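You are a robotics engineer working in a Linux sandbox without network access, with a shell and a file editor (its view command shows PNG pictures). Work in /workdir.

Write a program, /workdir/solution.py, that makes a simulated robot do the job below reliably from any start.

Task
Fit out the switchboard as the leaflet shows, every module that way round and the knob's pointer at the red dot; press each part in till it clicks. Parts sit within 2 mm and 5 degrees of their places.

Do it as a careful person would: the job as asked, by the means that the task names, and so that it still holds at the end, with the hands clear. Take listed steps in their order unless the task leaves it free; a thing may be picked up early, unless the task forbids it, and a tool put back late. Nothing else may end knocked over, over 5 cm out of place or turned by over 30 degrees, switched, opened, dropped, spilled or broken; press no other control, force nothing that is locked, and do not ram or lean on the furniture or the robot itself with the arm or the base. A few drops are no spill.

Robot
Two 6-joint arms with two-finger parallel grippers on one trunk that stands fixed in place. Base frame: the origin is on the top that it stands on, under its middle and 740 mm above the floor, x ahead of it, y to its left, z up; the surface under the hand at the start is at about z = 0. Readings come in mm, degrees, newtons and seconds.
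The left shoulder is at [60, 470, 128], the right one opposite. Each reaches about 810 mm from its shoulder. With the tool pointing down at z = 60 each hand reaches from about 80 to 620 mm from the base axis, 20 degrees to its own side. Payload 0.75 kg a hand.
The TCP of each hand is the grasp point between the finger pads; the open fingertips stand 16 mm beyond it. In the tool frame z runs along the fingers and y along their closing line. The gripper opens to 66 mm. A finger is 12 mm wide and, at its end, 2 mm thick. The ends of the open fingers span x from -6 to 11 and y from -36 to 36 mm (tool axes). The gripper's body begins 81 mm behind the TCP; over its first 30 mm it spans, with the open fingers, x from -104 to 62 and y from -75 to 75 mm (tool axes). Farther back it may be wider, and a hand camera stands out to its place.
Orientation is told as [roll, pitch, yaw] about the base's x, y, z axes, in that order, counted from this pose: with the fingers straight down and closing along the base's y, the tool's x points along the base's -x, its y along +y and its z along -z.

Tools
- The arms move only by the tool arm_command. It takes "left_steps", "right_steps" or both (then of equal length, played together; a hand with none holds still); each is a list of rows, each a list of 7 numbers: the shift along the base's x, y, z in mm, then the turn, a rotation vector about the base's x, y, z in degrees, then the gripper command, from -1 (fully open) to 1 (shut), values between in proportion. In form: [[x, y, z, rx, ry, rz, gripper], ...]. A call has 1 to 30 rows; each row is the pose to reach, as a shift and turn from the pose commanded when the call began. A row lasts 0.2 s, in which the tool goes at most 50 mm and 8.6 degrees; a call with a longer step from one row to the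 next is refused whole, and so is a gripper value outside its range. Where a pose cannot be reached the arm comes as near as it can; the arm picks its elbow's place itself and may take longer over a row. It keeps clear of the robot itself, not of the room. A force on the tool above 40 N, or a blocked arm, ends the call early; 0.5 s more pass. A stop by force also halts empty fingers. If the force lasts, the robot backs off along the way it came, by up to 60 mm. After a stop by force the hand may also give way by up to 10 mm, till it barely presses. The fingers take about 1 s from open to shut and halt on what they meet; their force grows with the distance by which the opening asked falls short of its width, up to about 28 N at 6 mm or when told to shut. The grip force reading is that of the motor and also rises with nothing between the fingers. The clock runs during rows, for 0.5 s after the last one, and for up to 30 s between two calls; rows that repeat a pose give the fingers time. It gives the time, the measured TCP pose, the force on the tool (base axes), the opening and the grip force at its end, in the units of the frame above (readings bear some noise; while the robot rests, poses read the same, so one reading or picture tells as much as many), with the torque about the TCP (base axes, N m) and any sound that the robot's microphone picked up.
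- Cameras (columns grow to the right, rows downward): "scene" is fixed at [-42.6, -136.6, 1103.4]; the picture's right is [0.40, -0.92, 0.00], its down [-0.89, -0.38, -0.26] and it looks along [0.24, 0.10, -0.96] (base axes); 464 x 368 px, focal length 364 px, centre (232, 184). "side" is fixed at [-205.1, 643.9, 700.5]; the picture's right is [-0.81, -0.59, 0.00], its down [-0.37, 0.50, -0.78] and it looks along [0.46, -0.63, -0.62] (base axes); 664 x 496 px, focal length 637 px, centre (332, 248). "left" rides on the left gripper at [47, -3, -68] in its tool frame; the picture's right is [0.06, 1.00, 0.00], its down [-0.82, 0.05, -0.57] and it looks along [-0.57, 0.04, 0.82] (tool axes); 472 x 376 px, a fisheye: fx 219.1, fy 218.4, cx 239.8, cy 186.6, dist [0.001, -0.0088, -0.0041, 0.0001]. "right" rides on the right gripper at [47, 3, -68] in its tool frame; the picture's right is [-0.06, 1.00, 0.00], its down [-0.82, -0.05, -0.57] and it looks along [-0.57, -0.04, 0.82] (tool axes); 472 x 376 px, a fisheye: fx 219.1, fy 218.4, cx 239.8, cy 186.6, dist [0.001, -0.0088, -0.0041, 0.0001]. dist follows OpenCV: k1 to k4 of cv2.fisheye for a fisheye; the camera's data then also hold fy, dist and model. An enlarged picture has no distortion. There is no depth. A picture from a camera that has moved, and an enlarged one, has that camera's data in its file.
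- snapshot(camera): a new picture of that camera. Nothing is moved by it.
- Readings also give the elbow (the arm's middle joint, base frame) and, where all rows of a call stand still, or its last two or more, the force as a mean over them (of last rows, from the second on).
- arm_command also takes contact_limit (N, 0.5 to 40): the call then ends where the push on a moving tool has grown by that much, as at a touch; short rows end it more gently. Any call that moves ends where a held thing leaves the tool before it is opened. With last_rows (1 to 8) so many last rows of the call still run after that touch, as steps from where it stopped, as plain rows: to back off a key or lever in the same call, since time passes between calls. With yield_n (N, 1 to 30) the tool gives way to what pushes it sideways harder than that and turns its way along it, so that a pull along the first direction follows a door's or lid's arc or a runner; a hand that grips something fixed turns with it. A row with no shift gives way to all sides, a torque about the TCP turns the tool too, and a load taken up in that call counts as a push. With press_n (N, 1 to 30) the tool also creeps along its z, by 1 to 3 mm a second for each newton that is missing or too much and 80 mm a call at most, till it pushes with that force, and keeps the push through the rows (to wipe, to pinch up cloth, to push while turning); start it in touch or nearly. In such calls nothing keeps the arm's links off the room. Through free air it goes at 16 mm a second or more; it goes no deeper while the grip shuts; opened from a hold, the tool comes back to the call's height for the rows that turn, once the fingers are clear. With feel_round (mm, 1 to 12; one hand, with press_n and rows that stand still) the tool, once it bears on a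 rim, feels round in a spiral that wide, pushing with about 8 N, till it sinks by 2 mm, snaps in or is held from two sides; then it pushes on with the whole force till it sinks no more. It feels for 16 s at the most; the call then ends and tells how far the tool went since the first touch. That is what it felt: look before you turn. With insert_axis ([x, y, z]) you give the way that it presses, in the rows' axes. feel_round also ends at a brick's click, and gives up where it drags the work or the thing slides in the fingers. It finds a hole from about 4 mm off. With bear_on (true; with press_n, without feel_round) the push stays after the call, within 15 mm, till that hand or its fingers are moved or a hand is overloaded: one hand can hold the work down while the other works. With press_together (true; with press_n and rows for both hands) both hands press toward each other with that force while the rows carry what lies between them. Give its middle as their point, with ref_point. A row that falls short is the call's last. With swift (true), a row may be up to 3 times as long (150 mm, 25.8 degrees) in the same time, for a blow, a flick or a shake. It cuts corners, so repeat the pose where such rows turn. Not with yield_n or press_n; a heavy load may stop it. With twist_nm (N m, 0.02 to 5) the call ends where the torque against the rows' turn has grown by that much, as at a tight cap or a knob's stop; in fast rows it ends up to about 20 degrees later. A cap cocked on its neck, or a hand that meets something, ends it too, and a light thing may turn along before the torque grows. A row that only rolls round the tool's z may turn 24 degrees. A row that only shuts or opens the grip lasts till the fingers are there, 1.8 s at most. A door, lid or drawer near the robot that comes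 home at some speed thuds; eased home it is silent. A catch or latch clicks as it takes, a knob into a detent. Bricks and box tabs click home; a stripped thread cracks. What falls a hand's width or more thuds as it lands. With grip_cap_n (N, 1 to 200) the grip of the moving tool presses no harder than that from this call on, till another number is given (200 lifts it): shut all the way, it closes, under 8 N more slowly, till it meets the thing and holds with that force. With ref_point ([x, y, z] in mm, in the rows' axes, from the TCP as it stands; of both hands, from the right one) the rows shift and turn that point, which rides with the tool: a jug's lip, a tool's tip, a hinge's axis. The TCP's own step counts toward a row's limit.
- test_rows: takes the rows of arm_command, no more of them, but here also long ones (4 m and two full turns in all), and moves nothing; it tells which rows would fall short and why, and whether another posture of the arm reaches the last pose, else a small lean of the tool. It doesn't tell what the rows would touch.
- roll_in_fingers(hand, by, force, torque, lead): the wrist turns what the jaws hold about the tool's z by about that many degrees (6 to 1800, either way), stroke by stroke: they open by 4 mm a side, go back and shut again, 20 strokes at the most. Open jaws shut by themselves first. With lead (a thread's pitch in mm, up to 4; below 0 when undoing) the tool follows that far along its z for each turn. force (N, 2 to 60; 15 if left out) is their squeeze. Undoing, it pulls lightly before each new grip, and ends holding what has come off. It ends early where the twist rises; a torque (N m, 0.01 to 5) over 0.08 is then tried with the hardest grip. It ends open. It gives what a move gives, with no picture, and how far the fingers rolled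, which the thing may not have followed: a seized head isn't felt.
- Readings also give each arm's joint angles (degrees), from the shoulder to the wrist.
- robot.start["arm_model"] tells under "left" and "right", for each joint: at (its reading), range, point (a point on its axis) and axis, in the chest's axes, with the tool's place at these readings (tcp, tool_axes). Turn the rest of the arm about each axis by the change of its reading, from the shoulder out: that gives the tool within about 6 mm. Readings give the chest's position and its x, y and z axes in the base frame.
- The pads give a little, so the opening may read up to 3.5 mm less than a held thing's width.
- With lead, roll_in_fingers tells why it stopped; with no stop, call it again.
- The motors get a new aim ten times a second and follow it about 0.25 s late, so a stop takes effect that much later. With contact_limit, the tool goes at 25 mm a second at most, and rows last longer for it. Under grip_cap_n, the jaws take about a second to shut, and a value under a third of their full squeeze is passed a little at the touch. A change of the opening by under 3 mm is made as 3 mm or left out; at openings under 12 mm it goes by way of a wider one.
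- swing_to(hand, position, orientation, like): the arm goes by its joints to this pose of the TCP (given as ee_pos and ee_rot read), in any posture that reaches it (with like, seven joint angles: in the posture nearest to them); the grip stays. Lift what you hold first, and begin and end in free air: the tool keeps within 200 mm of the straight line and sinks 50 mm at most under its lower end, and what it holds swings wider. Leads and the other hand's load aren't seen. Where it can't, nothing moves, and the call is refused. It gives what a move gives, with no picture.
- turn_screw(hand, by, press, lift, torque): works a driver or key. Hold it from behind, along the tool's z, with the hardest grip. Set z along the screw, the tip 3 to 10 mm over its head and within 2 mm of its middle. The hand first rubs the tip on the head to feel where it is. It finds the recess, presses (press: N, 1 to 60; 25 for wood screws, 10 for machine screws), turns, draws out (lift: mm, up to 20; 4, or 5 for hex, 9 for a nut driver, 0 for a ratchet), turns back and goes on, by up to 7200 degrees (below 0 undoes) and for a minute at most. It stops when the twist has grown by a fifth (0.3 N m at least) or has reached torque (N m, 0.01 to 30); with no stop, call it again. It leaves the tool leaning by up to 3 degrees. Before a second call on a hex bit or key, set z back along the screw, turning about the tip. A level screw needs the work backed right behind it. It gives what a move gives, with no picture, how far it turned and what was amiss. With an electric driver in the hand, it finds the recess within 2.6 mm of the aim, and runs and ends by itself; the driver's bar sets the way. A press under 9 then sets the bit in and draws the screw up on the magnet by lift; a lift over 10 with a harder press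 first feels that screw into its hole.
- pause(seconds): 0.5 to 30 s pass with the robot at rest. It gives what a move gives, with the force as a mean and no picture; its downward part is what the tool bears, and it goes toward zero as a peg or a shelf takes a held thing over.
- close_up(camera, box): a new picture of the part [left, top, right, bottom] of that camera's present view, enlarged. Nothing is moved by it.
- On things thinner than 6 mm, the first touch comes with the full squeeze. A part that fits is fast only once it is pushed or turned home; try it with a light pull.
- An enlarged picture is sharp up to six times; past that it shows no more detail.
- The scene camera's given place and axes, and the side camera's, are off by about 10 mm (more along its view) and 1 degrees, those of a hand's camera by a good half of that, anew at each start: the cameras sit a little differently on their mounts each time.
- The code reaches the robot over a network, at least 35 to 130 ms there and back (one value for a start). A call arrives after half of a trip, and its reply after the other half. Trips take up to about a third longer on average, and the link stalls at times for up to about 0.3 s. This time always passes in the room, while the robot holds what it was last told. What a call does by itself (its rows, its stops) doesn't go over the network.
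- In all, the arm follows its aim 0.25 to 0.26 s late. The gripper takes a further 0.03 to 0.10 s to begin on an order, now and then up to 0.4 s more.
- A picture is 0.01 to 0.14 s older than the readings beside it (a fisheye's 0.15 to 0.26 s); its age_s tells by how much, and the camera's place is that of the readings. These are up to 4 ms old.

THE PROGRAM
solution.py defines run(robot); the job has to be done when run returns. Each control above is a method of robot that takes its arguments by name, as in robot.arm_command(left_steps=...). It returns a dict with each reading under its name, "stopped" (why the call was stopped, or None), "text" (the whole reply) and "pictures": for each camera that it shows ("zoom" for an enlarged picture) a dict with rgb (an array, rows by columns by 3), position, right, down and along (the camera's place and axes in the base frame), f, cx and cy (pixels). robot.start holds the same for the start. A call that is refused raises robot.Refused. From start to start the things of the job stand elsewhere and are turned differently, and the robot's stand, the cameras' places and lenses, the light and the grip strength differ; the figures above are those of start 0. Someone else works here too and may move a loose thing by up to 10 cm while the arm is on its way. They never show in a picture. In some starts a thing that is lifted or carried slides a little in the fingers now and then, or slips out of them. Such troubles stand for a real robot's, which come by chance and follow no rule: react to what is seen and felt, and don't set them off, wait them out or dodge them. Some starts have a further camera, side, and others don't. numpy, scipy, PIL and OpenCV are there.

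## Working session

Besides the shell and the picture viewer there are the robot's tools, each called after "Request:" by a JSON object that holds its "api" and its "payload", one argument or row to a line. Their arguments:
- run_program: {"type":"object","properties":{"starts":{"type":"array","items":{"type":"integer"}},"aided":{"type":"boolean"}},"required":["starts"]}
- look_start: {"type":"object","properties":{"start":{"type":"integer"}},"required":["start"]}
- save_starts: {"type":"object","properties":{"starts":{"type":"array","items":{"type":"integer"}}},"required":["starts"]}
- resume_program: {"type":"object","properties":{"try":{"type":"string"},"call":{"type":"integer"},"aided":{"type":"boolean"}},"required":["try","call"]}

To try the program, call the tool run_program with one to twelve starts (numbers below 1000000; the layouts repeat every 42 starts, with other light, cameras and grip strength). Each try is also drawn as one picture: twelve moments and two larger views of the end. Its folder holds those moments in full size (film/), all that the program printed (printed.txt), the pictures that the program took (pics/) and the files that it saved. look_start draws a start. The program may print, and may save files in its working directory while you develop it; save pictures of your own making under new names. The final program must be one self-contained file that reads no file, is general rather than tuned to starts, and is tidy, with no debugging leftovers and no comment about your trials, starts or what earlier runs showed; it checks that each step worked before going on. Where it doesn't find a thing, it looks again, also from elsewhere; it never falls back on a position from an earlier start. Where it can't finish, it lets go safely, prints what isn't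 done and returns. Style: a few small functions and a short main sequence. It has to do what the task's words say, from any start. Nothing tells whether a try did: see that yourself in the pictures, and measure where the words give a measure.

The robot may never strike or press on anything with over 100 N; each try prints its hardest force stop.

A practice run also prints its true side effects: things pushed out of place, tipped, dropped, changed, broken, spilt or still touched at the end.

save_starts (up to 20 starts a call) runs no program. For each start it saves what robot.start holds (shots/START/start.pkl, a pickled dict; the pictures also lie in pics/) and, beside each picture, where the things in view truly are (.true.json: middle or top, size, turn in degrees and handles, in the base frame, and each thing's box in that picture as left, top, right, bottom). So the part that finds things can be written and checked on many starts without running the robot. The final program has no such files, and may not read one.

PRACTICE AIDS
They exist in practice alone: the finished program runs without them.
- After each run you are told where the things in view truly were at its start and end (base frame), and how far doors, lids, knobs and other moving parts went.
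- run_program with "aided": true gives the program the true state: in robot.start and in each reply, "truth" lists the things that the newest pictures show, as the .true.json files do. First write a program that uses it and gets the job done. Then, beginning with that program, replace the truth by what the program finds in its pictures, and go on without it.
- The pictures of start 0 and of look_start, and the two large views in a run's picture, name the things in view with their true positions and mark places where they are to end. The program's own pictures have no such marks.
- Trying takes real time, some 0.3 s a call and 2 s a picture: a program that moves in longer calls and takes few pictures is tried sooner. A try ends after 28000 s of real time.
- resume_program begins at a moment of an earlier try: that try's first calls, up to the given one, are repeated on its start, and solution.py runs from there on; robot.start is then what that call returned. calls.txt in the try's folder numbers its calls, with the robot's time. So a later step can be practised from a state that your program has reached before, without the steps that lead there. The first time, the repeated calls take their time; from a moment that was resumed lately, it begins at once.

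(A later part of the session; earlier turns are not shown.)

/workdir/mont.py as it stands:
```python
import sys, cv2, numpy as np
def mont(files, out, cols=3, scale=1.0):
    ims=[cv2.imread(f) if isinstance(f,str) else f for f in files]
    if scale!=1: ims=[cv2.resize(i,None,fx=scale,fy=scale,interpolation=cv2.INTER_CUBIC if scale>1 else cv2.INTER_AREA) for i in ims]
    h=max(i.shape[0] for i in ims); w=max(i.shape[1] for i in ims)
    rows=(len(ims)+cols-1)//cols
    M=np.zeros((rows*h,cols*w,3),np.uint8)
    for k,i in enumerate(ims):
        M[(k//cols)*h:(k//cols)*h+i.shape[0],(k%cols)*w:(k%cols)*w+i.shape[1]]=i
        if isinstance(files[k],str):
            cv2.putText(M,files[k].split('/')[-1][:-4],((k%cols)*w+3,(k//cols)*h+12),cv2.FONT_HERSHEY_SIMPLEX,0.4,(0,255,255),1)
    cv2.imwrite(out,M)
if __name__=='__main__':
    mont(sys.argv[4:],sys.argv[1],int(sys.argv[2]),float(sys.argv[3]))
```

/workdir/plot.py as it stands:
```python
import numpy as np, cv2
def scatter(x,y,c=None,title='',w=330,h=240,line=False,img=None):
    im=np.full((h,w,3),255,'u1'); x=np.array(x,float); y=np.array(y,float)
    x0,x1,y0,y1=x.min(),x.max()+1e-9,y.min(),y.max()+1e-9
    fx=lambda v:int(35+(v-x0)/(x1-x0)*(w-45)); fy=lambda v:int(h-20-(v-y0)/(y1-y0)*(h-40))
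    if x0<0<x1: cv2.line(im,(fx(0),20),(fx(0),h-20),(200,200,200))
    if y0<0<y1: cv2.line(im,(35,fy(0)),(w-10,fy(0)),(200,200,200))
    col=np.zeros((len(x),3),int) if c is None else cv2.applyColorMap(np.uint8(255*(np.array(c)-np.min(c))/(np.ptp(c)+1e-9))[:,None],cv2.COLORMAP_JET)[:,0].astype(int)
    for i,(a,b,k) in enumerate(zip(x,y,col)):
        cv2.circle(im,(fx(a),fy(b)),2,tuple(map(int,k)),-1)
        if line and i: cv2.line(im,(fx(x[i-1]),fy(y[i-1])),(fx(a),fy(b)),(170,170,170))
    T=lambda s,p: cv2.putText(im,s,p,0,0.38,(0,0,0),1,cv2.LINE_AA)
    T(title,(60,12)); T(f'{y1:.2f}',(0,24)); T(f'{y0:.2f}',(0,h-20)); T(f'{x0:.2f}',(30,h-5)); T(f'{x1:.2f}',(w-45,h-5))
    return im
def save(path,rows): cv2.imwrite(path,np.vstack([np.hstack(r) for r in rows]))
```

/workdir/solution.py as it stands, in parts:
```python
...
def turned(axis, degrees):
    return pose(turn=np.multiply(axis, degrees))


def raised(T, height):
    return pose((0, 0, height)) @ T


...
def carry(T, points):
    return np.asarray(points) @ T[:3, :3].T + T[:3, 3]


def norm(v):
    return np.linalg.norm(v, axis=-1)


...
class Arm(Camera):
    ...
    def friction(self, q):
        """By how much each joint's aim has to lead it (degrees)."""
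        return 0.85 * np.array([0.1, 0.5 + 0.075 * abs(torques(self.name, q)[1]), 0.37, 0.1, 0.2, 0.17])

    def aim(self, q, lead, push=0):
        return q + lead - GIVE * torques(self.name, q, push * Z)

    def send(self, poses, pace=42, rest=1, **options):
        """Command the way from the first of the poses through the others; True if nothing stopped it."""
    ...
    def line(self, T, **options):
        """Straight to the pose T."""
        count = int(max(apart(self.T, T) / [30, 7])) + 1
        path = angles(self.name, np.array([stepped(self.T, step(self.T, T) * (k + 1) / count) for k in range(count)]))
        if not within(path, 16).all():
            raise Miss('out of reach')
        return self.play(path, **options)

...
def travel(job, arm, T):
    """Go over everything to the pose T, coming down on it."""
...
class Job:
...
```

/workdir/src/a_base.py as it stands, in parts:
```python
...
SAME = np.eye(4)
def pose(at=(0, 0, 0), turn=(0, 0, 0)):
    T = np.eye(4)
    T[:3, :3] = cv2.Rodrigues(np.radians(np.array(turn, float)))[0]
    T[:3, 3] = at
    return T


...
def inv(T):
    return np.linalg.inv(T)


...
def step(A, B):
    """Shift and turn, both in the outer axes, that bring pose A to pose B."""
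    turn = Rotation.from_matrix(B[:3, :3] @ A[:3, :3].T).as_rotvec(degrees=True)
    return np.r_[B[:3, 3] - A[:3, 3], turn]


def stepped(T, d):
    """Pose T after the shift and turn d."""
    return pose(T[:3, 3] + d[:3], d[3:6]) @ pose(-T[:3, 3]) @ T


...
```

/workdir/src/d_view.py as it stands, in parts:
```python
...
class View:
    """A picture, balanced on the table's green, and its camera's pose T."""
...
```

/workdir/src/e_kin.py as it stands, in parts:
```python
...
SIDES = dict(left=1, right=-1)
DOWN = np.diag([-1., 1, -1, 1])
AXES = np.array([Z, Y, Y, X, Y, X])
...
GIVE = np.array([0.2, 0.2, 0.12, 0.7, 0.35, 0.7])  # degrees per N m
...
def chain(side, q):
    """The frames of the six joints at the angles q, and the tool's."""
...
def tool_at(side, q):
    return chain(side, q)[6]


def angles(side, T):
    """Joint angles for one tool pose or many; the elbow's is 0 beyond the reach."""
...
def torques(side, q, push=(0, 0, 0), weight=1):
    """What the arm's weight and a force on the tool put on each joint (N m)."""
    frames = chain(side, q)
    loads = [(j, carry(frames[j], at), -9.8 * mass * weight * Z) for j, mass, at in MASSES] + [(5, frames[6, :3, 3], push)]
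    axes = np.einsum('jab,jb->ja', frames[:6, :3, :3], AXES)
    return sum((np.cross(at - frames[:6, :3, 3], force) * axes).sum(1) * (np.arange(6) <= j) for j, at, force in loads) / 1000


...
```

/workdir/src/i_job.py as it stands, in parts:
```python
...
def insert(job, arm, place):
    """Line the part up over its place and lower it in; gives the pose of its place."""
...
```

```bash
cd /workdir && cat > a4.py <<'EOF'
from dv import *
from plot import *
from scipy.optimize import least_squares
def told(r,s): return pose(r[s+'_ee_pos'],Rotation.from_euler('xyz',r[s+'_ee_rot'],degrees=True).as_rotvec(degrees=True))@DOWN
def jac(s,q):
    F=chain(s,q); ax=np.einsum('jab,jb->ja',F[:6,:3,:3],AXES); return np.c_[np.cross(ax,F[6,:3,3]-F[:6,:3,3])/1000,ax]
def data(run,s):
    L=pickle.load(open(run+'/rec.pkl','rb'))['log']
    q=angles(s,told(L[0][2],s)); C=tool_at(s,q-GIVE*torques(s,q)); D=[]; seg=0
    for i,(n,k,r) in enumerate(L):
        if n!='arm_command' or s+'_steps' not in k: continue
        q0=q; T=told(r,s); q=angles(s,T)
        if r['stopped']: C=T; seg+=1; continue
        rows=np.array([stepped(C,np.array(w[:6])) for w in k[s+'_steps']]); C=rows[-1]
        aims=angles(s,rows)
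        tau=jac(s,q)@np.r_[r[s+'_force'],r[s+'_wrist_torque']]
        Ji=np.linalg.inv(jac(s,q).T*np.r_[[1000*np.pi/180]*3,1,1,1][:,None])
        D.append(dict(i=i,seg=seg,aims=aims,q=q,dq=q-q0,tau=tau,g=torques(s,q),Ji=Ji,z=T[2,3],gap=r[s+'_finger_gap'],n=len(rows),force=r[s+'_force'],cl='contact_limit' in k))
    return D
if __name__=='__main__':
  rows=[]
  for s in SIDES:
    D=[d for d in data(sys.argv[1],s) if d['z']>85 or (d['gap']>25 and d['z']>45 and not 60<d['z']<80)]
    segs=max(d['seg'] for d in D)+1
    lead=np.array([d['aims'][-1]-d['q'] for d in D]); g=np.array([d['g'] for d in D]); dq=np.array([d['dq'] for d in D]); tau=np.array([d['tau'] for d in D])
    Ji=np.array([d['Ji'] for d in D]); seg=np.array([d['seg'] for d in D])
    def parts(x):
        off=np.einsum('nab,nb->na',Ji,x[18:].reshape(-1,6)[seg]); return lead+off+x[:6]*g
    def res(x):
        r=parts(x)-np.sign(dq)*(x[6:12]+x[12:18]*np.abs(g))
        return np.r_[(r*np.where(np.abs(dq)>0.15,1,0.15)).ravel(),x[18:]*0.003,x[12:18]*0.05,(x[:6]-GIVE)*0.05]
    x=least_squares(res,np.r_[GIVE,np.zeros(12+6*segs)],loss='soft_l1',f_scale=0.1).x
    print(s,len(D),'give',x[:6],'fr',x[6:12],x[12:18]); print(x[18:].reshape(-1,6))
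    P=parts(x)
    rows.append([scatter(np.arcsinh(dq[:,j]*5),P[:,j],np.abs(g[:,j]),f'{s} j{j} lead vs move',w=280) for j in range(6)])
    rows.append([scatter(tau[:,j],P[:,j],np.abs(g[:,j]),'lead vs tau read',w=280) for j in range(6)])
  save('v/a2.png',rows)
EOF
python3 a4.py runs/012_start8; python3 - <<'EOF'
import sys; sys.path.insert(0,'/workdir')
from dv import *
from a4 import told
for s in SIDES:
    A=[]
    for n in range(42):
        r=pickle.load(open(f'/workdir/shots/{n}/start.pkl','rb')); A.append(step(SAME,inv(told(r,s))@View(r['pictures'][s]).T))
    print(s,np.mean(A,0),np.std(A,0))
EOF
```

```text
left 53 give [ 0.2   0.18  0.08  0.45 -0.61  0.7 ] fr [0.22 0.03 1.08 0.39 0.08 0.22] [-0.    0.14 -0.25 -1.1   1.58  0.  ]
[[ 0.4  -0.16 -2.04 -0.02  0.02  0.01]
 [ 2.46 -2.24  6.74 -0.34 -1.5  -0.55]
 [ 1.64 -2.51  2.85  0.07 -0.   -0.32]
 [-0.82 -1.03  7.5   1.76  0.43 -0.47]]
right 58 give [ 0.2   0.18  0.12 -2.08  0.3   0.7 ] fr [ 0.25  0.65 -1.44  0.15  0.14  0.06] [ 0.    0.05  0.55  2.89 -0.19  0.  ]
[[ 0.43  1.57 -2.42  0.19 -0.09  0.12]
 [ 0.15  2.53  3.27 -0.04 -0.46 -0.25]
 [ 0.83  3.71 13.47  1.24 -0.69  0.12]]
left [ 47.07  -2.66 -68.74 -28.09 -26.43  83.63] [0.61 0.48 0.12 0.07 0.07 0.06]
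right [ 47.24   2.79 -67.93 -26.87 -28.52  90.21] [0.76 0.69 0.49 0.06 0.06 0.06]
```

View /workdir/v/a2.png

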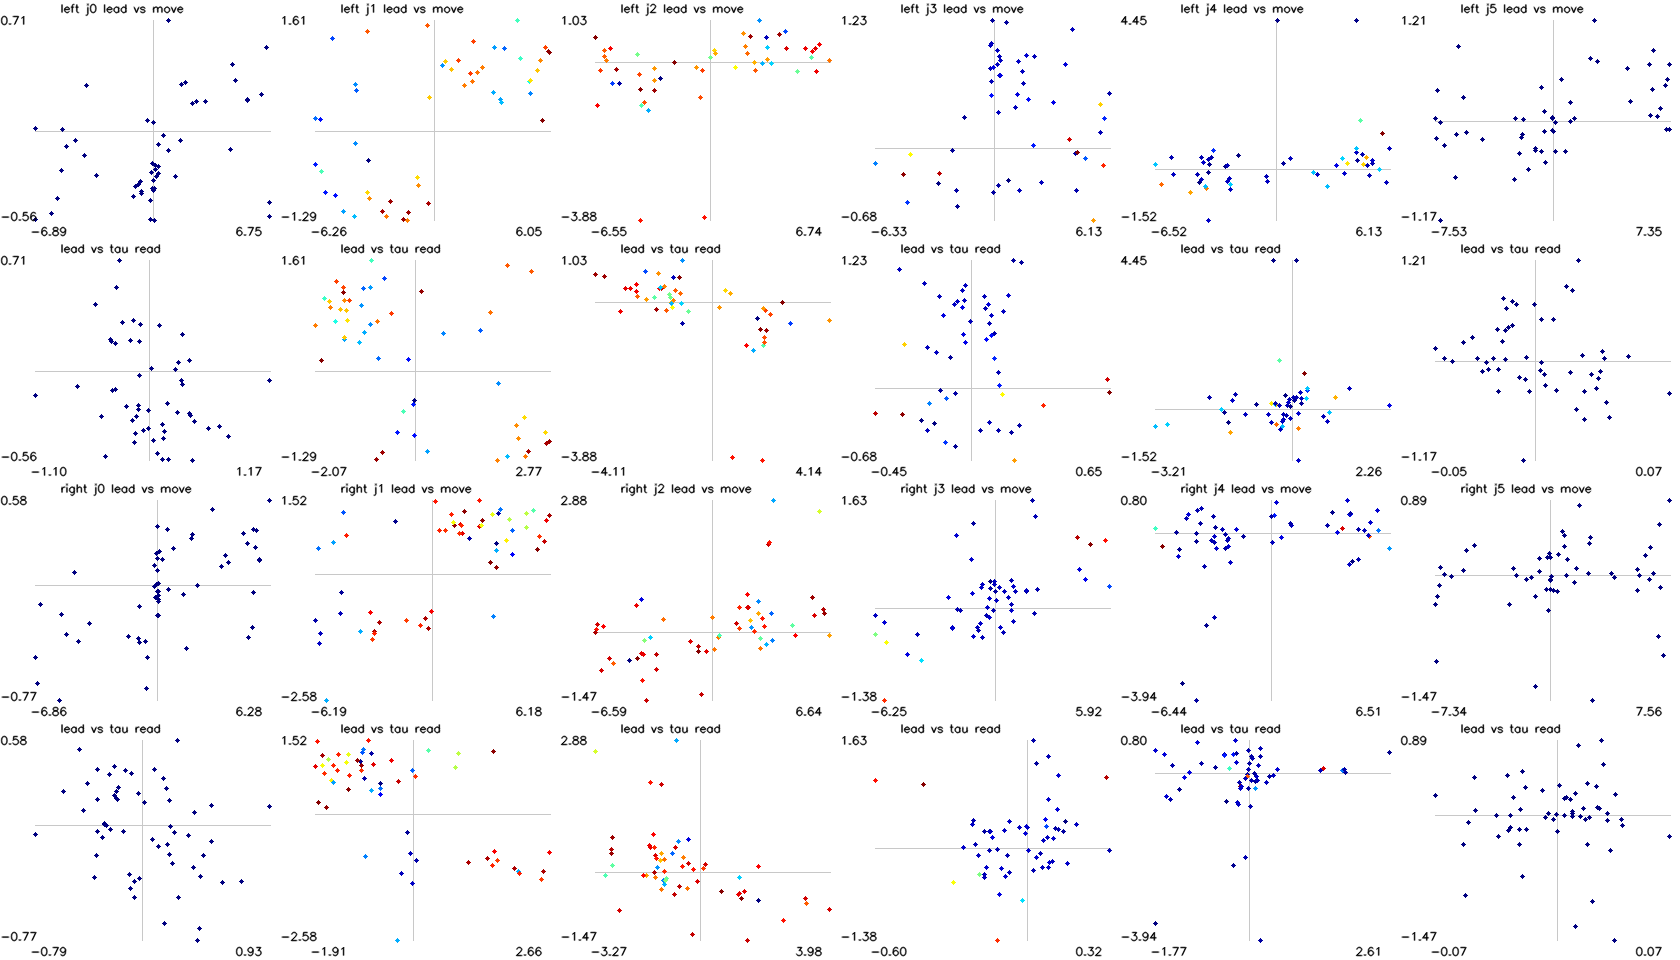

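```bash
cd /workdir && cat > a5.py <<'EOF'
from a4 import *
D=data(sys.argv[1],sys.argv[2])
prev=None
for d in D[int(sys.argv[3]):int(sys.argv[4])]:
    a=d['aims']; last=a[-1]-(a[-3] if len(a)>2 else prev if prev is not None else a[-1]); prev=a[-1]
    f=lambda v:' '.join(f'{x:6.2f}' for x in v)
    print(f"{d['i']:3d} n{d['n']:2d} {'c' if d['cl'] else ' '} lead",f(a[-1]-d['q']+GIVE*d['g']),' | dq',f(np.clip(d['dq'],-99,99)),'| tau',f(d['tau']))
EOF
python3 a5.py runs/012_start8 left 0 48
```

```text
  1 n18   lead   0.58  -0.91   0.17  -0.29  -0.04   0.44  | dq  69.72 -30.48  36.24   0.16  -6.31  51.81 | tau  -0.32  -0.37  -3.02  -0.23  -1.50  -0.02
 21 n22   lead  -0.62   0.64   0.26   0.82   0.22  -1.21  | dq -95.92  14.48   7.11   4.30 -48.46 -99.00 | tau   0.18  -1.64  -1.76   0.08  -0.38  -0.01
 23 n18   lead   0.27   0.75   0.25  -0.47  -0.02   0.36  | dq  11.23  15.58 -28.64 -10.06  37.35  99.00 | tau  -0.15  -1.41  -1.83  -0.12  -0.50  -0.01
 25 n18   lead  -0.14   0.29  -0.06  -0.17   0.22   0.21  | dq -15.56  28.41 -40.26  32.11  26.70  68.41 | tau  -0.69  -1.93  -2.62   0.34  -1.66   0.05
 27 n14   lead   0.11   0.02  -0.02  -1.12   0.61   1.14  | dq   1.17 -52.10  84.22  18.82 -67.66  41.26 | tau  -0.36  -0.75  -1.36   0.20  -0.41  -0.01
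 29 n 8   lead   0.15   0.97  -0.23  -0.00   0.74  -0.08  | dq  22.95   9.24 -20.62 -56.02  11.09  46.21 | tau  -0.38  -1.86  -1.96  -0.20  -0.39   0.02
 31 n 8   lead   0.16   1.25  -1.18   0.01   0.91   0.12  | dq   1.96  39.35 -59.70  -8.32  45.99  13.05 | tau  -0.10   0.12   1.19   0.15   1.31  -0.02
 33 n22   lead   0.24  -0.57  -0.37  -0.05   0.70  -0.31  | dq  51.12 -37.52  39.91  12.66  -3.25 -99.00 | tau   0.32  -0.24  -3.21  -0.12  -1.95   0.01
 34 n12   lead   0.24  -0.97   0.18  -0.04   0.27  -0.09  | dq  23.62 -17.98  20.82   7.54  -3.73 -48.11 | tau  -0.18  -0.02  -2.86  -0.08  -1.59   0.00
 51 n23   lead  -0.09  -0.65   0.02  -0.33   0.32   0.77  | dq -97.81  -3.13  29.84   1.21 -25.14  53.95 | tau   0.02  -0.02  -2.04   0.09  -1.11   0.02
 52 n 2   lead   0.07   0.22   0.06  -0.28   0.54   0.25  | dq  -0.16   2.03   1.62  -0.06  -3.62   0.24 | tau  -0.05  -0.82  -1.40  -0.00  -0.06   0.01
 55 n11   lead   0.36   0.44   0.16  -0.18   0.56   0.44  | dq  39.00   0.62  12.29 -51.32   2.77  72.31 | tau  -0.32  -0.69  -0.96  -0.55   0.58   0.02
 58 n 2   lead   0.14   0.04   0.33   0.13   0.33  -0.19  | dq   0.27   6.17   1.71  -4.60  -4.03   8.42 | tau   0.04  -0.66  -1.02  -0.38   0.42   0.02
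 59 n 2 c lead  -0.23   0.38   0.08   0.30   0.41  -0.27  | dq  -0.01   5.09   1.61  -4.38  -4.12   6.89 | tau   0.61  -0.83  -1.31  -0.37   0.17  -0.04
 60 n 1   lead  -0.19   0.38   0.04   0.32   0.43  -0.21  | dq  -0.04  -0.00   0.04  -0.02  -0.02  -0.07 | tau   0.59  -0.75  -0.89  -0.04   0.12   0.09
 61 n 3   lead  -0.04  -0.59  -1.11   0.57   0.73  -0.76  | dq   0.01 -11.71  -2.12   7.93   7.97 -13.96 | tau   0.03   1.13   1.42   0.56  -0.76  -0.04
 62 n24   lead  -0.20   0.31  -0.53   0.14   0.39  -0.52  | dq  -5.39  15.68 -26.69   8.39  12.90 -99.00 | tau  -1.10   0.59   2.74   0.65   0.99   0.03
 63 n 4   lead  -0.25   0.12   0.33   0.03  -0.14  -0.37  | dq  -0.47   4.74  -0.68  -0.59  -2.34 -11.47 | tau   0.22  -0.83  -1.19  -0.36   0.11   0.02
 66 n 2   lead  -0.08  -1.51   0.47  -0.12  -0.18  -0.37  | dq   0.15  -0.14   1.99  -1.60  -2.12   2.71 | tau   0.62   0.38  -2.13  -0.49  -1.31   0.04
 67 n 3 c lead  -0.20   0.38   0.37  -0.23  -0.09  -0.07  | dq   0.13   4.45   2.20  -2.54  -5.03   5.56 | tau   0.09  -1.05  -1.34  -0.55   0.19   0.00
 68 n 4 c lead  -0.17   0.46   0.37   0.03   0.05   0.26  | dq  -0.20   0.99   0.26  -0.79  -1.02   0.80 | tau   0.60  -1.45  -1.04  -0.19   0.54  -0.03
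 69 n 1   lead  -0.20  -0.10   0.32   0.12  -0.03  -0.19  | dq   0.03   0.57   0.05  -0.09   0.08   0.45 | tau  -0.20  -0.32   0.19  -0.01   0.12  -0.01
 70 n 3   lead  -0.17  -1.30  -0.61   0.26   0.46  -0.56  | dq  -0.03  -7.11  -1.89   3.06   5.93  -7.64 | tau  -0.24   1.42   1.45   0.54  -0.39  -0.02
 71 n10   lead  -0.50   0.52   0.13   0.54   0.25  -0.73  | dq -26.77  -6.37  -6.18  45.88  -6.91 -51.92 | tau   0.13  -0.92  -1.51   0.11  -0.23   0.04
 74 n 2   lead  -0.20   0.28   0.34   0.31   0.09  -0.64  | dq   0.19   3.16   2.50  -0.46  -5.42  -0.49 | tau  -0.36  -1.46  -1.80  -0.10  -0.22   0.02
 75 n 2 c lead  -0.26   0.19   0.30   0.25   0.15  -0.13  | dq   0.20   2.29   1.86  -0.03  -4.26  -0.05 | tau  -0.22  -1.10  -1.19  -0.15  -0.01  -0.04
 76 n 1   lead  -0.26   0.22   0.09   0.22   0.43  -0.20  | dq  -0.01  -0.03   0.21   0.03  -0.28   0.07 | tau  -0.59  -1.33  -0.62  -0.24   0.10   0.03
 77 n 3   lead  -0.30  -1.28  -0.50   0.15   0.66  -0.23  | dq   0.04  -5.00  -3.78   0.40   8.98  -0.50 | tau   0.10   1.48   1.27  -0.04  -0.24  -0.01
 78 n20   lead   0.38   0.85   0.03  -0.38   0.43   0.48  | dq   9.56  22.13 -35.81   0.35  13.46  99.00 | tau  -0.52  -1.42  -1.36  -0.21  -0.12   0.01
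 81 n 2   lead   0.25   0.44   0.05  -0.39   0.44  -0.04  | dq   0.50  -0.05   2.50  -0.72  -3.65   0.02 | tau  -0.09  -1.46  -2.30   0.04  -0.85   0.00
 84 n 3   lead   0.01   0.95  -0.01  -0.40   0.41   0.08  | dq  -0.00   0.12   1.15  -0.01  -1.49  -0.13 | tau   0.28  -1.78  -1.44   0.19  -0.06   0.03
 87 n 2   lead   0.05   0.90   0.01  -0.44   0.36   0.57  | dq  -0.08   0.35   0.37   0.01  -0.72  -0.09 | tau   0.31  -1.06  -1.12   0.21  -0.12   0.03
 90 n 2 c lead  -0.05   1.02   0.30  -0.29  -0.02   0.56  | dq   0.04   1.20   1.49   0.07  -2.83   0.26 | tau   0.29  -4.07  -2.11   0.15   0.56  -0.03
 91 n 1   lead   0.02   0.82  -0.09  -0.34   0.71   0.46  | dq  -0.07   0.20   0.39   0.05  -0.73   0.10 | tau   0.39  -1.54  -1.38   0.23  -0.18   0.00
 92 n 2   lead   0.06  -1.43  -0.34  -0.33   0.36   0.21  | dq  -0.04  -1.05  -2.48   0.07   4.29   0.03 | tau  -0.08   1.71   0.37  -0.05  -0.53   0.03
 93 n 1   lead   0.09  -1.11  -0.28  -0.38   0.49   0.16  | dq  -0.03  -0.32  -0.05   0.06  -0.13   0.05 | tau  -0.07   2.07   1.19  -0.07  -0.25   0.03
 94 n 2   lead   0.36  -1.36   0.62  -0.42  -0.14   0.42  | dq   0.16  -0.36   0.63  -0.64  -0.51   0.77 | tau   0.36  -0.47  -3.58   0.24  -2.19  -0.01
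 96 n 3   lead  -0.10   2.22  -0.07  -0.24   0.47   0.27  | dq  -0.12   0.08  -0.15   0.54   0.12  -0.42 | tau   0.62  -0.54   2.71   0.18   2.05   0.01
 97 n 3   lead  -0.08   2.69   0.22  -0.39   0.31   0.26  | dq  -0.02   0.06  -0.09  -0.04   0.16   0.30 | tau   0.55  -2.58   0.45   0.37   1.36   0.01
 98 n 2   lead  -0.13   2.91   0.48  -0.32   0.15   0.17  | dq   0.06   0.22  -0.10  -0.07   0.15   0.09 | tau   0.54  -4.44  -0.43   0.37   1.64   0.03
 99 n 3   lead  -0.17   3.31   1.15  -0.19  -0.00   0.11  | dq   0.02   0.13   0.23  -0.15  -0.39   0.07 | tau   0.30  -6.80  -4.65   0.26   0.01   0.02
100 n 2   lead  -0.22   3.31   1.01  -0.14   0.22  -0.24  | dq   0.05   0.15   0.32  -0.05  -0.56   0.07 | tau   0.58  -8.56  -6.06   0.38  -0.24   0.00
101 n 4   lead   0.03  -0.36   0.53  -0.00   0.15  -0.22  | dq  -0.25  -3.34  -5.65   0.14   7.94  -0.17 | tau   0.68   2.69   2.05   0.23   0.04   0.02
102 n 1   lead   0.02  -0.16   0.64   0.02   0.06  -0.23  | dq   0.01  -0.21  -0.10  -0.02   0.08   0.01 | tau   0.57   2.26   1.88   0.20   0.19  -0.00
105 n15   lead   0.66   1.02   2.03  -1.98  -2.26   1.48  | dq -20.99 -18.38  35.59   0.74 -14.61 -99.00 | tau   0.20  -1.20  -1.19   0.12   0.11   0.02
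108 n 2   lead   0.72   1.23   1.83  -2.07  -2.42   1.74  | dq   0.92   3.34   1.54  -1.91  -3.84   1.55 | tau  -0.32  -1.15  -1.03  -0.17   0.13  -0.01
109 n 2 c lead   0.73   1.21   1.86  -2.30  -2.62   2.48  | dq  -0.30   3.20   1.46  -0.03  -4.66  -0.28 | tau   0.20  -1.21  -1.48   0.22  -0.16   0.06
110 n 1   lead   0.73   1.19   1.81  -1.90  -2.55   2.12  | dq  -0.00   0.02   0.05  -0.40  -0.07   0.36 | tau   0.40  -3.99  -4.08   0.16  -0.21  -0.01
```

```bash
cd /workdir && cat > exp4.py <<'EOF'

def settle(arm, T, delta, tail, back=1.0):
    q = angles(arm.name, T) - arm.offsets
    way = np.where(angles(arm.name, raised(T, -5)) - angles(arm.name, T) < -0.02, -1, 1)
    band = arm.friction(q)
    behind = (q - arm.readings) * way < delta
    aims = [arm.aimed]
    pre = np.where(behind, arm.aim(q - way * delta, -way * band * back), arm.aim(q - way * delta, way * band))
    aims += [pre, pre] + [arm.aim(q - way * delta * k, way * band) for k in tail]
    arm.send([tool_at(arm.name, a) for a in aims], rest=0)
    arm.aimed = arm.aim(arm.readings, way * band)

def eased(arm, T, tail):
    q0, q = arm.readings, angles(arm.name, T) - arm.offsets
    band = arm.friction(q)
    lead = np.clip(arm.aimed - arm.aim(q0, 0) + 20 * (q - q0), -band, band)
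    aims = [arm.aimed] + [arm.aim(q + (q0 - q) * k, lead) for k in tail]
    arm.send([tool_at(arm.name, a) for a in aims], rest=0)
    left = np.clip(aims[-1] - arm.aim(arm.readings, 0), -band, band)
    arm.aimed = arm.aim(arm.readings, np.where(np.abs(arm.readings - q0) > 0.15, lead, left))

def dither(arm, T, amps):
    q = angles(arm.name, T) - arm.offsets
    band = np.array([0.3, 1.1, 0.5, 0.4, 0.35, 0.5])
    aims = [arm.aimed] + [arm.aim(q, band * k) for k in amps]
    arm.send([tool_at(arm.name, a) for a in aims], rest=0)
    arm.aimed = arm.aim(arm.readings, 0)

def run(robot):
    job = Job(robot); dice = np.random.default_rng(1)
    arm = job.arms[1]
    D = np.array([.35, .3, .3, .45, .4, .5])
    W = dict(A=lambda T: arm.line(T, pace=10),
             E=lambda T: eased(arm, T, (.6, .3, .12, .04, 0)),
             B=lambda T: settle(arm, T, D, (1, .5, .2, 0, 0)),
             B2=lambda T: settle(arm, T, D * 1.6, (1, .6, .3, .12, 0, 0)),
             C=lambda T: dither(arm, T, (1.5, 1.5, -1.2, -1.2, .9, .9, -.6, -.6, 0)))
    for base in (pose((250, -80, 110), 80 * Z) @ DOWN, pose((330, 10, 110), 30 * Z) @ turned(Y, -10) @ DOWN):
        travel(job, arm, raised(base, 45))
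        for name, f in W.items():
            E = []
            for rep in range(4):
                arm.line(raised(base, 45) @ pose(dice.normal(0, 2, 3)))
                T = base
                for h in (14, 8, 4, 2, -6):
                    T = base @ pose(np.r_[dice.normal(0, .35, 2), 0] * (h > 0), dice.normal(0, .15, 3) * (h > 0))
                    if h < 0:
                        T = raised(arm.T, -8); (eased(arm, T, (.8, .6, .4, .2, .1, 0)))
                    else:
                        T = raised(T, h); f(T)
                    e = carry(arm.T, 30 * Z) - carry(T, 30 * Z)
                    E.append([norm(e[:2]), abs(e[2])])
            E = np.array(E).reshape(-1, 5, 2)
            print(name, 'xy', np.sqrt((E[..., 0] ** 2).mean(0)).round(2), 'z', np.sqrt((E[..., 1] ** 2).mean(0)).round(2))
EOF
cat src/*.py exp4.py rec.py > solution.py
```

```text
(no output)
```

Request:
{"api": "run_program", "payload": {
  "starts": [1,2],
  "aided": true
}}

```text
start 1: the program ran to its end; ended at 3 s after 1 calls; force stops 0; side effects: none; picture: runs/013_start1/film.png
truly, at the start (base frame, mm): switch box middle [291.0, -135.0, 20.0], turned -83.0 degrees; light switch module middle [172.0, -379.0, 10.0], turned -128.0 degrees; light switch module middle [476.0, -47.0, 10.0], turned -105.0 degrees; light switch module middle [77.0, 114.0, 10.0], turned 59.0 degrees; bell push module middle [306.0, -456.0, 10.0], turned -147.0 degrees; light switch module middle [86.0, -78.0, 10.0], turned 82.0 degrees; light switch module middle [254.0, -369.0, 10.0], turned 152.0 degrees; fan regulator module middle [337.0, 171.0, 20.0], turned -93.0 degrees; fuse module middle [51.0, -278.0, 15.0], turned 39.0 degrees; power switch module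 middle [310.0, 46.0, 10.0], turned 19.0 degrees; socket module middle [349.0, -334.0, 15.0], turned -90.0 degrees; power switch module middle [192.0, -496.0, 10.0], turned 156.0 degrees; socket module middle [208.0, 60.0, 15.0], turned 78.0 degrees; regulator knob middle [343.0, -519.0, 9.0], turned -16.0 degrees; cover frame middle [442.0, 141.0, 12.0], turned -87.0 degrees; cover frame middle [515.0, -448.0, 8.0], turned -118.0 degrees
truly, at the end (base frame, mm): switch box middle [291.0, -135.0, 20.0], turned -83.0 degrees; light switch module middle [172.0, -379.0, 10.0], turned -128.0 degrees; light switch module middle [476.0, -47.0, 10.0], turned -105.0 degrees; light switch module middle [77.0, 114.0, 10.0], turned 59.0 degrees; bell push module middle [306.0, -456.0, 10.0], turned -147.0 degrees; light switch module middle [86.0, -78.0, 10.0], turned 82.0 degrees; light switch module middle [254.0, -369.0, 10.0], turned 152.0 degrees; fan regulator module middle [337.0, 171.0, 20.0], turned -93.0 degrees; fuse module middle [51.0, -278.0, 15.0], turned 39.0 degrees; power switch module middle [310.0, 46.0, 10.0], turned 19.0 degrees; socket module middle [349.0, -334.0, 15.0], turned -90.0 degrees; power switch module middle [192.0, -496.0, 10.0], turned 156.0 degrees; socket module middle [208.0, 60.0, 15.0], turned 78.0 degrees; regulator knob middle [343.0, -519.0, 9.0], turned -16.0 degrees; cover frame middle [442.0, 141.0, 12.0], turned -87.0 degrees; cover frame middle [515.0, -448.0, 8.0], turned -118.0 degrees
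Traceback (most recent call last):
  File "solution.py", line 1267, in run
    try: _run(r)
         ~~~~^^^
  File "solution.py", line 1230, in run
    travel(job, arm, raised(base, 45))
    ~~~~~~^^^^^^^^^^^^^^^^^^^^^^^^^^^^
  File "solution.py", line 816, in travel
    raise Miss('stopped on the way')
<run_path>.Miss: stopped on the way

real 2 cpu 0 fitted 0 misses 0

start 2: the program ran to its end; ended at 436 s after 242 calls; force stops 0; side effects: none; picture: runs/013_start2/film.png
truly, at the start (base frame, mm): switch box middle [335.0, 14.0, 20.0], turned -91.0 degrees; light switch module middle [282.0, -194.0, 10.0], turned -77.0 degrees; light switch module middle [398.0, 191.0, 10.0], turned 95.0 degrees; light switch module middle [198.0, 383.0, 10.0], turned -131.0 degrees; bell push module middle [346.0, -284.0, 10.0], turned -86.0 degrees; light switch module middle [236.0, 202.0, 10.0], turned -137.0 degrees; light switch module middle [233.0, -280.0, 10.0], turned 66.0 degrees; fan regulator module middle [290.0, 304.0, 20.0], turned 174.0 degrees; fuse module middle [170.0, -10.0, 15.0], turned -110.0 degrees; power switch module middle [359.0, 415.0, 10.0], turned -128.0 degrees; socket module middle [362.0, -156.0, 15.0], turned 178.0 degrees; power switch module middle [100.0, -87.0, 10.0], turned -50.0 degrees; socket module middle [320.0, 237.0, 15.0], turned 12.0 degrees; regulator knob middle [173.0, -390.0, 9.0], turned 28.0 degrees; cover frame middle [442.0, 347.0, 12.0], turned -95.0 degrees; cover frame middle [440.0, -240.0, 12.0], turned -90.0 degrees
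truly, at the end (base frame, mm): switch box middle [335.0, 14.0, 20.0], turned -91.0 degrees; light switch module middle [282.0, -194.0, 10.0], turned -77.0 degrees; light switch module middle [398.0, 191.0, 10.0], turned 95.0 degrees; light switch module middle [198.0, 383.0, 10.0], turned -131.0 degrees; bell push module middle [346.0, -284.0, 10.0], turned -86.0 degrees; light switch module middle [236.0, 202.0, 10.0], turned -137.0 degrees; light switch module middle [233.0, -280.0, 10.0], turned 66.0 degrees; fan regulator module middle [290.0, 304.0, 20.0], turned 174.0 degrees; fuse module middle [170.0, -10.0, 15.0], turned -110.0 degrees; power switch module middle [359.0, 415.0, 10.0], turned -128.0 degrees; socket module middle [362.0, -156.0, 15.0], turned 178.0 degrees; power switch module middle [100.0, -87.0, 10.0], turned -50.0 degrees; socket module middle [320.0, 237.0, 15.0], turned 12.0 degrees; regulator knob middle [173.0, -390.0, 9.0], turned 28.0 degrees; cover frame middle [442.0, 347.0, 12.0], turned -95.0 degrees; cover frame middle [440.0, -240.0, 12.0], turned -90.0 degrees
A xy [1.74 0.6  1.02 1.22 0.92] z [4.31 0.42 1.03 1.35 1.53]
E xy [2.14 0.85 0.83 0.57 0.64] z [5.16 0.48 0.74 0.87 0.69]
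B xy [1.49 0.81 1.07 0.92 1.  ] z [3.58 1.93 0.59 0.84 1.72]
B2 xy [1.77 0.61 0.48 0.62 0.53] z [3.81 0.41 0.33 0.93 1.36]
C xy [1.19 2.13 1.88 1.9  0.63] z [2.15 0.71 1.04 0.65 1.35]
A xy [1.13 0.96 1.07 1.33 0.78] z [4.39 1.38 1.52 1.87 0.8 ]
E xy [1.13 0.98 1.27 0.87 0.78] z [3.45 1.1  2.48 2.05 2.21]
B xy [1.33 1.19 1.19 1.12 1.34] z [3.87 2.87 2.1  1.8  1.77]
B2 xy [1.67 1.4  0.64 0.82 0.87] z [3.54 2.14 1.3  1.01 1.54]
C xy [2.39 2.41 2.3  1.35 1.2 ] z [5.15 1.4  1.24 2.93 1.56]
real 312 cpu 1 fitted 0 misses 0
```

```bash
cd /workdir && python3 - <<'EOF'
from dv import *
L=pickle.load(open('runs/013_start1/rec.pkl','rb'))['log']
print(L[0][2]['right_ee_pos'],L[0][2]['right_ee_rot'],L[0][2]['right_joint angles']); print(L[1][2]['text'][300:]); print(np.array(L[1][1]['right_steps'])[[0,1,2,-2,-1]]); print(L[0][2]['text'][:400])
EOF
python3 a5.py runs/013_start2 right 0 62
```

```text
[380.4, -387.0, 260.7] [-0.3, 0.6, 0.0] [14.6, -4.7, 0.0, 89.3, -0.1, 96.1, 14.5]
290.7, -117.5, 179.1]
right_ee_rot: [-0.1, 0.5, 67.6]
right_force: [0.5, -11.2, -4.8]
right_wrist_torque: [0.07, 0.84, -0.46]
right_finger_gap: 66.0
right_gripper_force: 0.0
right_joint angles: [56.9, 12.8, 0.0, 82.8, -0.2, 85.0, -10.7]
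right_elbow: [128.0, -366.0, 407.1]
right hand out of reach, approached as far as the arm can: row 11 (row 11: the arm would meet the other arm; short by 9.0 mm and 2.0 degrees)
right joints allow a turn about the tool's z of: [180.0, -160.0]
chest position: [0.0, 0.1, 128.1]
chest axes: [[1.0, 0.0, 0.0], [0.0, 1.0, 0.0], [0.0, 0.0, 1.0]]
[[   1.73    0.4     9.67   -0.15    0.52    0.11   -1.  ]
 [   5.02   30.01    1.79    0.03    0.13    7.52   -1.  ]
 [   4.65   59.3    -6.42    0.04    0.05   14.79   -1.  ]
 [-130.19  308.3  -109.1    -0.04   -0.13   80.22   -1.  ]
 [-130.19  308.3  -109.1    -0.04   -0.13   80.22   -1.  ]]
time: 0.0
left_ee_pos: [290.0, 7.5, 222.3]
left_ee_rot: [0.7, 0.3, -0.1]
left_force: [0.5, 0.0, 1.0]
left_wrist_torque: [-0.05, 0.01, 0.02]
left_finger_gap: 66.0
left_gripper_force: 0.0
left_joint angles: [63.6, 39.3, 0.0, 31.4, 0.0, 110.1, 63.4]
left_elbow: [165.0, 259.1, 323.1]
right_ee_pos: [380.4, -387.0, 260.7]
right_ee_rot: [-0.3, 0.6, 0.0]
right_force: [-0.4, 0.0, 0.4]
right_wrist_torque: [
  1 n15   lead  -0.10   0.19  -0.07   0.40   0.43  -0.50  | dq   9.65 -15.72  39.11  -0.43 -23.84 -70.18 | tau  -0.32  -1.46  -1.82  -0.21  -0.50   0.01
  2 n 2   lead  -0.13  -1.19  -0.27   0.33   0.69  -0.39  | dq   0.03  -1.00   0.15   0.62   0.51  -0.27 | tau  -0.21   0.26  -2.32  -0.14  -2.10   0.03
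  3 n 6   lead  -0.35   0.60   0.49   0.27  -0.01  -0.35  | dq  -0.06   1.30   3.23  -0.35  -5.15   0.31 | tau   0.20  -1.72  -1.63   0.15  -0.14  -0.00
  4 n 3   lead  -0.40   0.78   0.17   0.61   0.27  -0.65  | dq  -0.09   0.44   1.52  -0.04  -1.45  -0.47 | tau   0.41  -1.56  -1.78   0.21  -0.32   0.04
  5 n 2   lead  -0.45   0.58   0.22   0.71   0.14  -0.49  | dq  -0.00   0.57   0.14   0.01  -0.39   0.20 | tau   0.04  -1.10  -0.36   0.04   0.35  -0.02
  6 n 2   lead  -0.34  -0.91   0.32   0.43   0.03  -0.41  | dq  -0.19   0.05   0.13   0.49  -0.35  -0.03 | tau   0.09  -0.79  -3.17   0.02  -1.71   0.00
  7 n 6   lead  -0.30   0.68   0.30   0.40   0.05  -0.52  | dq  -0.03   0.35   0.95   0.03  -1.40  -0.05 | tau   0.10  -1.71  -1.49   0.02  -0.05   0.01
  8 n 3   lead  -0.07  -1.45  -0.25   0.30   0.33  -0.47  | dq   0.09  -1.73  -5.85  -0.38   8.11  -0.20 | tau  -0.04   2.48   1.97   0.03   0.00   0.03
  9 n 5   lead  -0.21   0.67   0.31   0.45   0.09  -0.19  | dq   0.35   0.11   3.66  -0.44  -4.83   0.46 | tau  -0.46  -1.89  -1.75  -0.29  -0.15  -0.02
 10 n 2   lead  -0.43   0.69   0.35   0.71  -0.02  -0.64  | dq  -0.30   0.87   0.54   0.36  -0.79  -0.39 | tau   0.16  -1.30  -1.41   0.02  -0.18   0.04
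 11 n 2   lead  -0.34   0.64   0.17   0.49   0.03  -0.38  | dq  -0.14   0.27   0.71   0.50  -0.84  -0.28 | tau   0.41  -1.29  -1.05   0.13   0.08   0.01
 12 n 2   lead  -0.10   0.52   0.16   0.35   0.08   0.00  | dq   0.03   0.18   0.05  -0.53  -0.27   0.37 | tau  -0.30  -1.15  -1.29  -0.13  -0.17  -0.04
 13 n 6   lead  -0.11   0.54   0.41   0.40   0.05  -0.13  | dq   0.01   0.43   0.69  -0.04  -1.34   0.13 | tau  -0.08  -1.67  -1.64  -0.01  -0.17  -0.00
 14 n 4   lead  -0.09  -1.23  -0.73   0.46   0.53  -0.41  | dq   0.03  -2.65  -5.75   0.26   8.98  -0.04 | tau  -0.25   2.11   1.78  -0.18   0.01   0.01
 15 n 6   lead  -0.06   0.45   0.57   0.29   0.03  -0.19  | dq   0.05   1.16   3.31  -0.05  -5.73  -0.54 | tau  -0.04  -1.77  -1.74  -0.07  -0.23  -0.01
 16 n 3   lead   0.06   0.64   0.36   0.19   0.24  -0.01  | dq  -0.08   0.42   1.26   0.02  -1.05   0.31 | tau  -0.38  -1.81  -1.82  -0.17  -0.25   0.00
 17 n 2   lead  -0.21   0.45   0.48   0.52   0.33  -0.31  | dq   0.39   0.44   0.39  -0.10  -0.86   0.51 | tau  -0.10  -1.30  -1.49  -0.11  -0.26  -0.03
 18 n 3   lead  -0.53  -1.28   0.15   0.46   0.42  -0.86  | dq  -0.14  -0.02   0.73   0.25  -0.43  -0.21 | tau  -0.09  -0.51  -3.37   0.01  -1.97   0.02
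 19 n 6   lead  -0.36   0.55   0.37   0.43   0.09  -0.68  | dq  -0.17   0.21   0.75   0.03  -1.05  -0.18 | tau   0.71  -1.44  -1.38   0.30  -0.06   0.00
 20 n 3   lead  -0.22  -1.30  -0.65   0.47   0.38  -0.50  | dq   0.17  -2.15  -6.28  -0.39   9.05   0.27 | tau   0.41   2.56   2.29   0.26   0.19   0.01
 21 n 6   lead  -0.42   0.60   0.49   0.57  -0.01  -0.61  | dq  -0.04   1.03   3.11   0.17  -5.44  -0.37 | tau   0.46  -1.59  -1.50   0.23  -0.11   0.04
 22 n 3   lead  -0.28   0.54   0.46   0.36   0.02  -0.20  | dq  -0.22   0.47   1.54   0.01  -1.70  -0.03 | tau   0.27  -1.87  -1.46   0.08   0.08  -0.08
 23 n 2   lead  -0.01   0.64   0.35   0.35   0.24  -0.18  | dq  -0.02   0.23   0.30  -0.00  -0.52   0.18 | tau   0.36  -1.97  -1.72   0.14  -0.06  -0.02
 24 n 2   lead  -0.02   0.51   0.39   0.30   0.43  -0.54  | dq   0.27   0.39   0.01  -0.14   0.08   0.11 | tau  -0.45  -1.24  -1.10  -0.17  -0.44   0.00
 25 n 6   lead  -0.05   0.35   0.66   0.32  -0.28  -0.41  | dq   0.03   0.61   0.65  -0.02  -0.85  -0.06 | tau  -0.08  -1.34  -1.65   0.04  -0.33   0.03
 26 n 3   lead   0.02  -1.53  -0.14   0.38   0.06  -0.05  | dq   0.04  -2.29  -6.18   0.26   8.33  -0.02 | tau  -0.05   2.09   1.59  -0.07  -0.09  -0.00
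 27 n 5   lead  -0.26   0.51   0.41   0.47   0.10  -0.36  | dq  -0.11   0.31   4.46  -0.36  -6.12   0.28 | tau   0.10  -1.82  -2.02   0.09  -0.39  -0.00
 28 n 5   lead  -0.32   0.75   0.17   0.62   0.40  -0.62  | dq  -0.26   0.72   0.56   0.63  -0.49  -0.33 | tau   0.38  -1.56  -1.61   0.11  -0.17   0.00
 29 n 5   lead  -0.01   0.68  -0.01   0.40   0.50  -0.36  | dq   0.02   0.46   0.50  -0.36  -0.85  -0.38 | tau  -0.23  -1.59  -1.92  -0.03  -0.41   0.06
 30 n 5   lead   0.04   0.65  -0.62   0.42   0.54   0.30  | dq   0.11   0.14  -0.03   0.20  -0.05  -0.05 | tau  -0.30   0.35   1.83  -0.24   1.36  -0.04
 31 n 6   lead  -0.06   0.69   0.01   0.42   0.48  -0.31  | dq   0.10   0.44   0.92   0.00  -1.36   0.50 | tau   0.22  -1.46  -1.49   0.03  -0.16   0.02
 32 n 3   lead  -0.16  -0.90  -1.57   0.43   1.06  -0.19  | dq   0.60  -2.04  -6.11  -0.39   8.78   0.39 | tau  -0.15   2.38   1.82  -0.04  -0.07  -0.03
 33 n 5   lead  -0.31   0.74   0.17   0.64   0.09  -0.24  | dq  -0.68   0.70   2.94   0.23  -4.82  -0.72 | tau   0.47  -1.44  -1.36   0.17  -0.07   0.01
 34 n 5   lead  -0.06   0.55   0.35   0.25   0.04  -0.09  | dq  -0.06   0.61   1.55   0.08  -1.72   0.22 | tau  -0.09  -1.69  -1.93  -0.03  -0.36   0.02
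 35 n 5   lead  -0.02   0.48   0.42   0.22  -0.04  -0.03  | dq   0.13   0.08   0.61  -0.30  -0.78   0.11 | tau  -0.17  -1.37  -0.92  -0.03   0.20   0.01
 36 n 5   lead  -0.08   0.46   0.42   0.54   0.16  -0.31  | dq   0.10   0.31   0.04  -0.10  -0.37  -0.07 | tau   0.10  -1.65  -1.45   0.01  -0.04   0.01
 37 n 6   lead  -0.07   0.65   0.23   0.48   0.25  -0.17  | dq  -0.01   0.26   1.11   0.03  -1.46  -0.01 | tau   0.07  -1.80  -1.95  -0.04  -0.35  -0.05
 38 n 3   lead  -0.31  -0.93  -1.43   0.55   1.17  -0.00  | dq  -0.01  -2.02  -6.10   0.23   8.81   0.02 | tau   0.51   2.52   1.91   0.14  -0.07  -0.06
 39 n 5   lead  -0.40   0.38   0.61   0.44  -0.36  -0.15  | dq  -0.05   0.95   2.70   0.17  -4.23   0.21 | tau   0.38  -1.57  -1.57   0.07  -0.15  -0.04
 40 n 5   lead  -0.27   0.61   0.35   0.24   0.19  -0.54  | dq  -0.18   0.25   1.72  -0.27  -2.15  -0.01 | tau   0.39  -1.62  -1.55   0.20  -0.11   0.05
 41 n 5   lead  -0.04   0.64   0.37   0.35  -0.01  -0.48  | dq   0.22   0.25   0.42  -0.47  -0.17  -0.16 | tau  -0.34  -1.63  -1.62  -0.10  -0.36   0.04
 42 n 5   lead  -0.40   0.46   0.41   0.84  -0.07  -0.64  | dq   0.00   0.42   0.08   0.50  -0.36  -0.13 | tau   0.21  -1.15  -0.85  -0.00   0.16  -0.02
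 43 n 6   lead  -0.39   0.55   0.48   0.83  -0.22  -0.70  | dq  -0.01   0.36   0.85  -0.00  -1.21   0.09 | tau   0.26  -1.68  -1.51   0.03  -0.09  -0.02
 44 n 3   lead  -0.20  -0.78  -1.66   0.46   1.13  -0.23  | dq  -0.34  -3.14  -4.11   0.45   7.16  -0.43 | tau   0.15   2.69   2.07   0.00  -0.05  -0.01
 45 n 5   lead  -0.02   0.75   0.25   0.40  -0.03  -0.14  | dq   0.44   1.69   1.07  -0.72  -3.58   0.89 | tau   0.14  -1.75  -1.78   0.09  -0.23   0.02
 46 n 5   lead  -0.32   0.74   0.18   0.63   0.15  -0.42  | dq  -0.11   0.74   1.35   0.40  -1.26  -0.71 | tau   0.14  -1.13  -0.37   0.10   0.34   0.02
 47 n 5   lead  -0.13  -0.16   0.25   0.42   0.15  -0.08  | dq  -0.30   0.02   0.71   0.29  -0.96   0.02 | tau   0.36  -0.99  -2.52   0.13  -1.15   0.00
 48 n 5   lead   0.13   0.61   0.24   0.19   0.34  -0.13  | dq   0.04   0.19   0.28  -0.20  -0.53   0.10 | tau  -0.45  -1.05  -0.46  -0.26   0.02  -0.07
 49 n 6   lead   0.13   0.42   0.39   0.23  -0.02  -0.20  | dq  -0.00   0.65   0.78  -0.01  -1.01  -0.00 | tau  -0.48  -1.40  -1.65  -0.26  -0.31  -0.04
 50 n 4   lead  -0.09  -1.19  -0.74   0.29   0.43  -0.38  | dq   0.31  -2.32  -6.90  -0.22   9.27   0.36 | tau  -0.15   2.10   1.48  -0.11  -0.21  -0.02
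 51 n 8   lead  -0.01   0.84  -0.07   0.53   0.54  -0.09  | dq  -0.32   0.41   4.76   0.14  -6.38  -0.64 | tau  -0.35  -2.03  -2.15  -0.24  -0.38  -0.03
 52 n 7   lead  -0.01   0.37   0.25   0.63   0.12  -0.14  | dq   0.13   1.33   0.25  -0.21  -0.19   0.19 | tau  -0.23  -0.93  -0.12  -0.16   0.44  -0.04
 53 n 7   lead  -0.10   0.30   0.41   0.40  -0.01  -0.10  | dq   0.02  -0.25   0.75   0.57  -0.97  -0.03 | tau  -0.26  -1.20  -1.37  -0.15  -0.29  -0.02
 54 n 7   lead  -0.13   0.43   0.51   0.34   0.07  -0.25  | dq   0.09  -0.20   0.43  -0.59  -0.82   0.25 | tau   0.16  -1.68  -1.79   0.06  -0.29   0.04
 55 n 6   lead  -0.11   0.42   0.70   0.31  -0.12  -0.13  | dq  -0.02   0.45   0.74  -0.00  -1.19  -0.12 | tau   0.30  -1.79  -1.64   0.08  -0.15   0.02
 56 n 3   lead  -0.27  -1.48  -0.23   0.62   0.58  -0.22  | dq  -0.26  -1.73  -6.00  -0.09   8.42  -0.27 | tau   0.02   2.53   1.65  -0.03  -0.25   0.02
 57 n 7   lead  -0.05   0.45   0.27   0.56   0.21  -0.25  | dq   0.16   0.57   3.90   0.31  -4.80   0.61 | tau  -0.36  -1.51  -2.05  -0.22  -0.59  -0.02
 58 n 7   lead   0.05   0.70   0.28   0.56   0.20   0.05  | dq  -0.14   0.34   0.61   0.29  -1.19  -0.72 | tau  -0.26  -1.57  -1.47  -0.20  -0.08  -0.06
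 59 n 7   lead   0.13   0.74   0.09   0.36   0.33   0.04  | dq   0.15   0.62   0.40  -0.14  -0.54   0.39 | tau  -0.00  -1.61  -1.84  -0.08  -0.33  -0.05
 60 n 7   lead   0.02   0.65   0.19   0.39   0.09  -0.18  | dq   0.08   0.45  -0.37   0.03   0.56   0.07 | tau   0.08  -1.65  -1.53  -0.03  -0.13  -0.01
 61 n 6   lead  -0.04   0.53   0.55   0.46  -0.03  -0.37  | dq   0.06   0.56   0.56  -0.07  -1.25   0.07 | tau  -0.27  -1.34  -1.39  -0.23  -0.16  -0.03
 62 n 3   lead  -0.24  -1.44  -0.55   0.33   0.63  -0.32  | dq  -0.18  -2.77  -4.86  -0.17   7.48  -0.34 | tau   0.19   2.08   1.83   0.11   0.07   0.03
```

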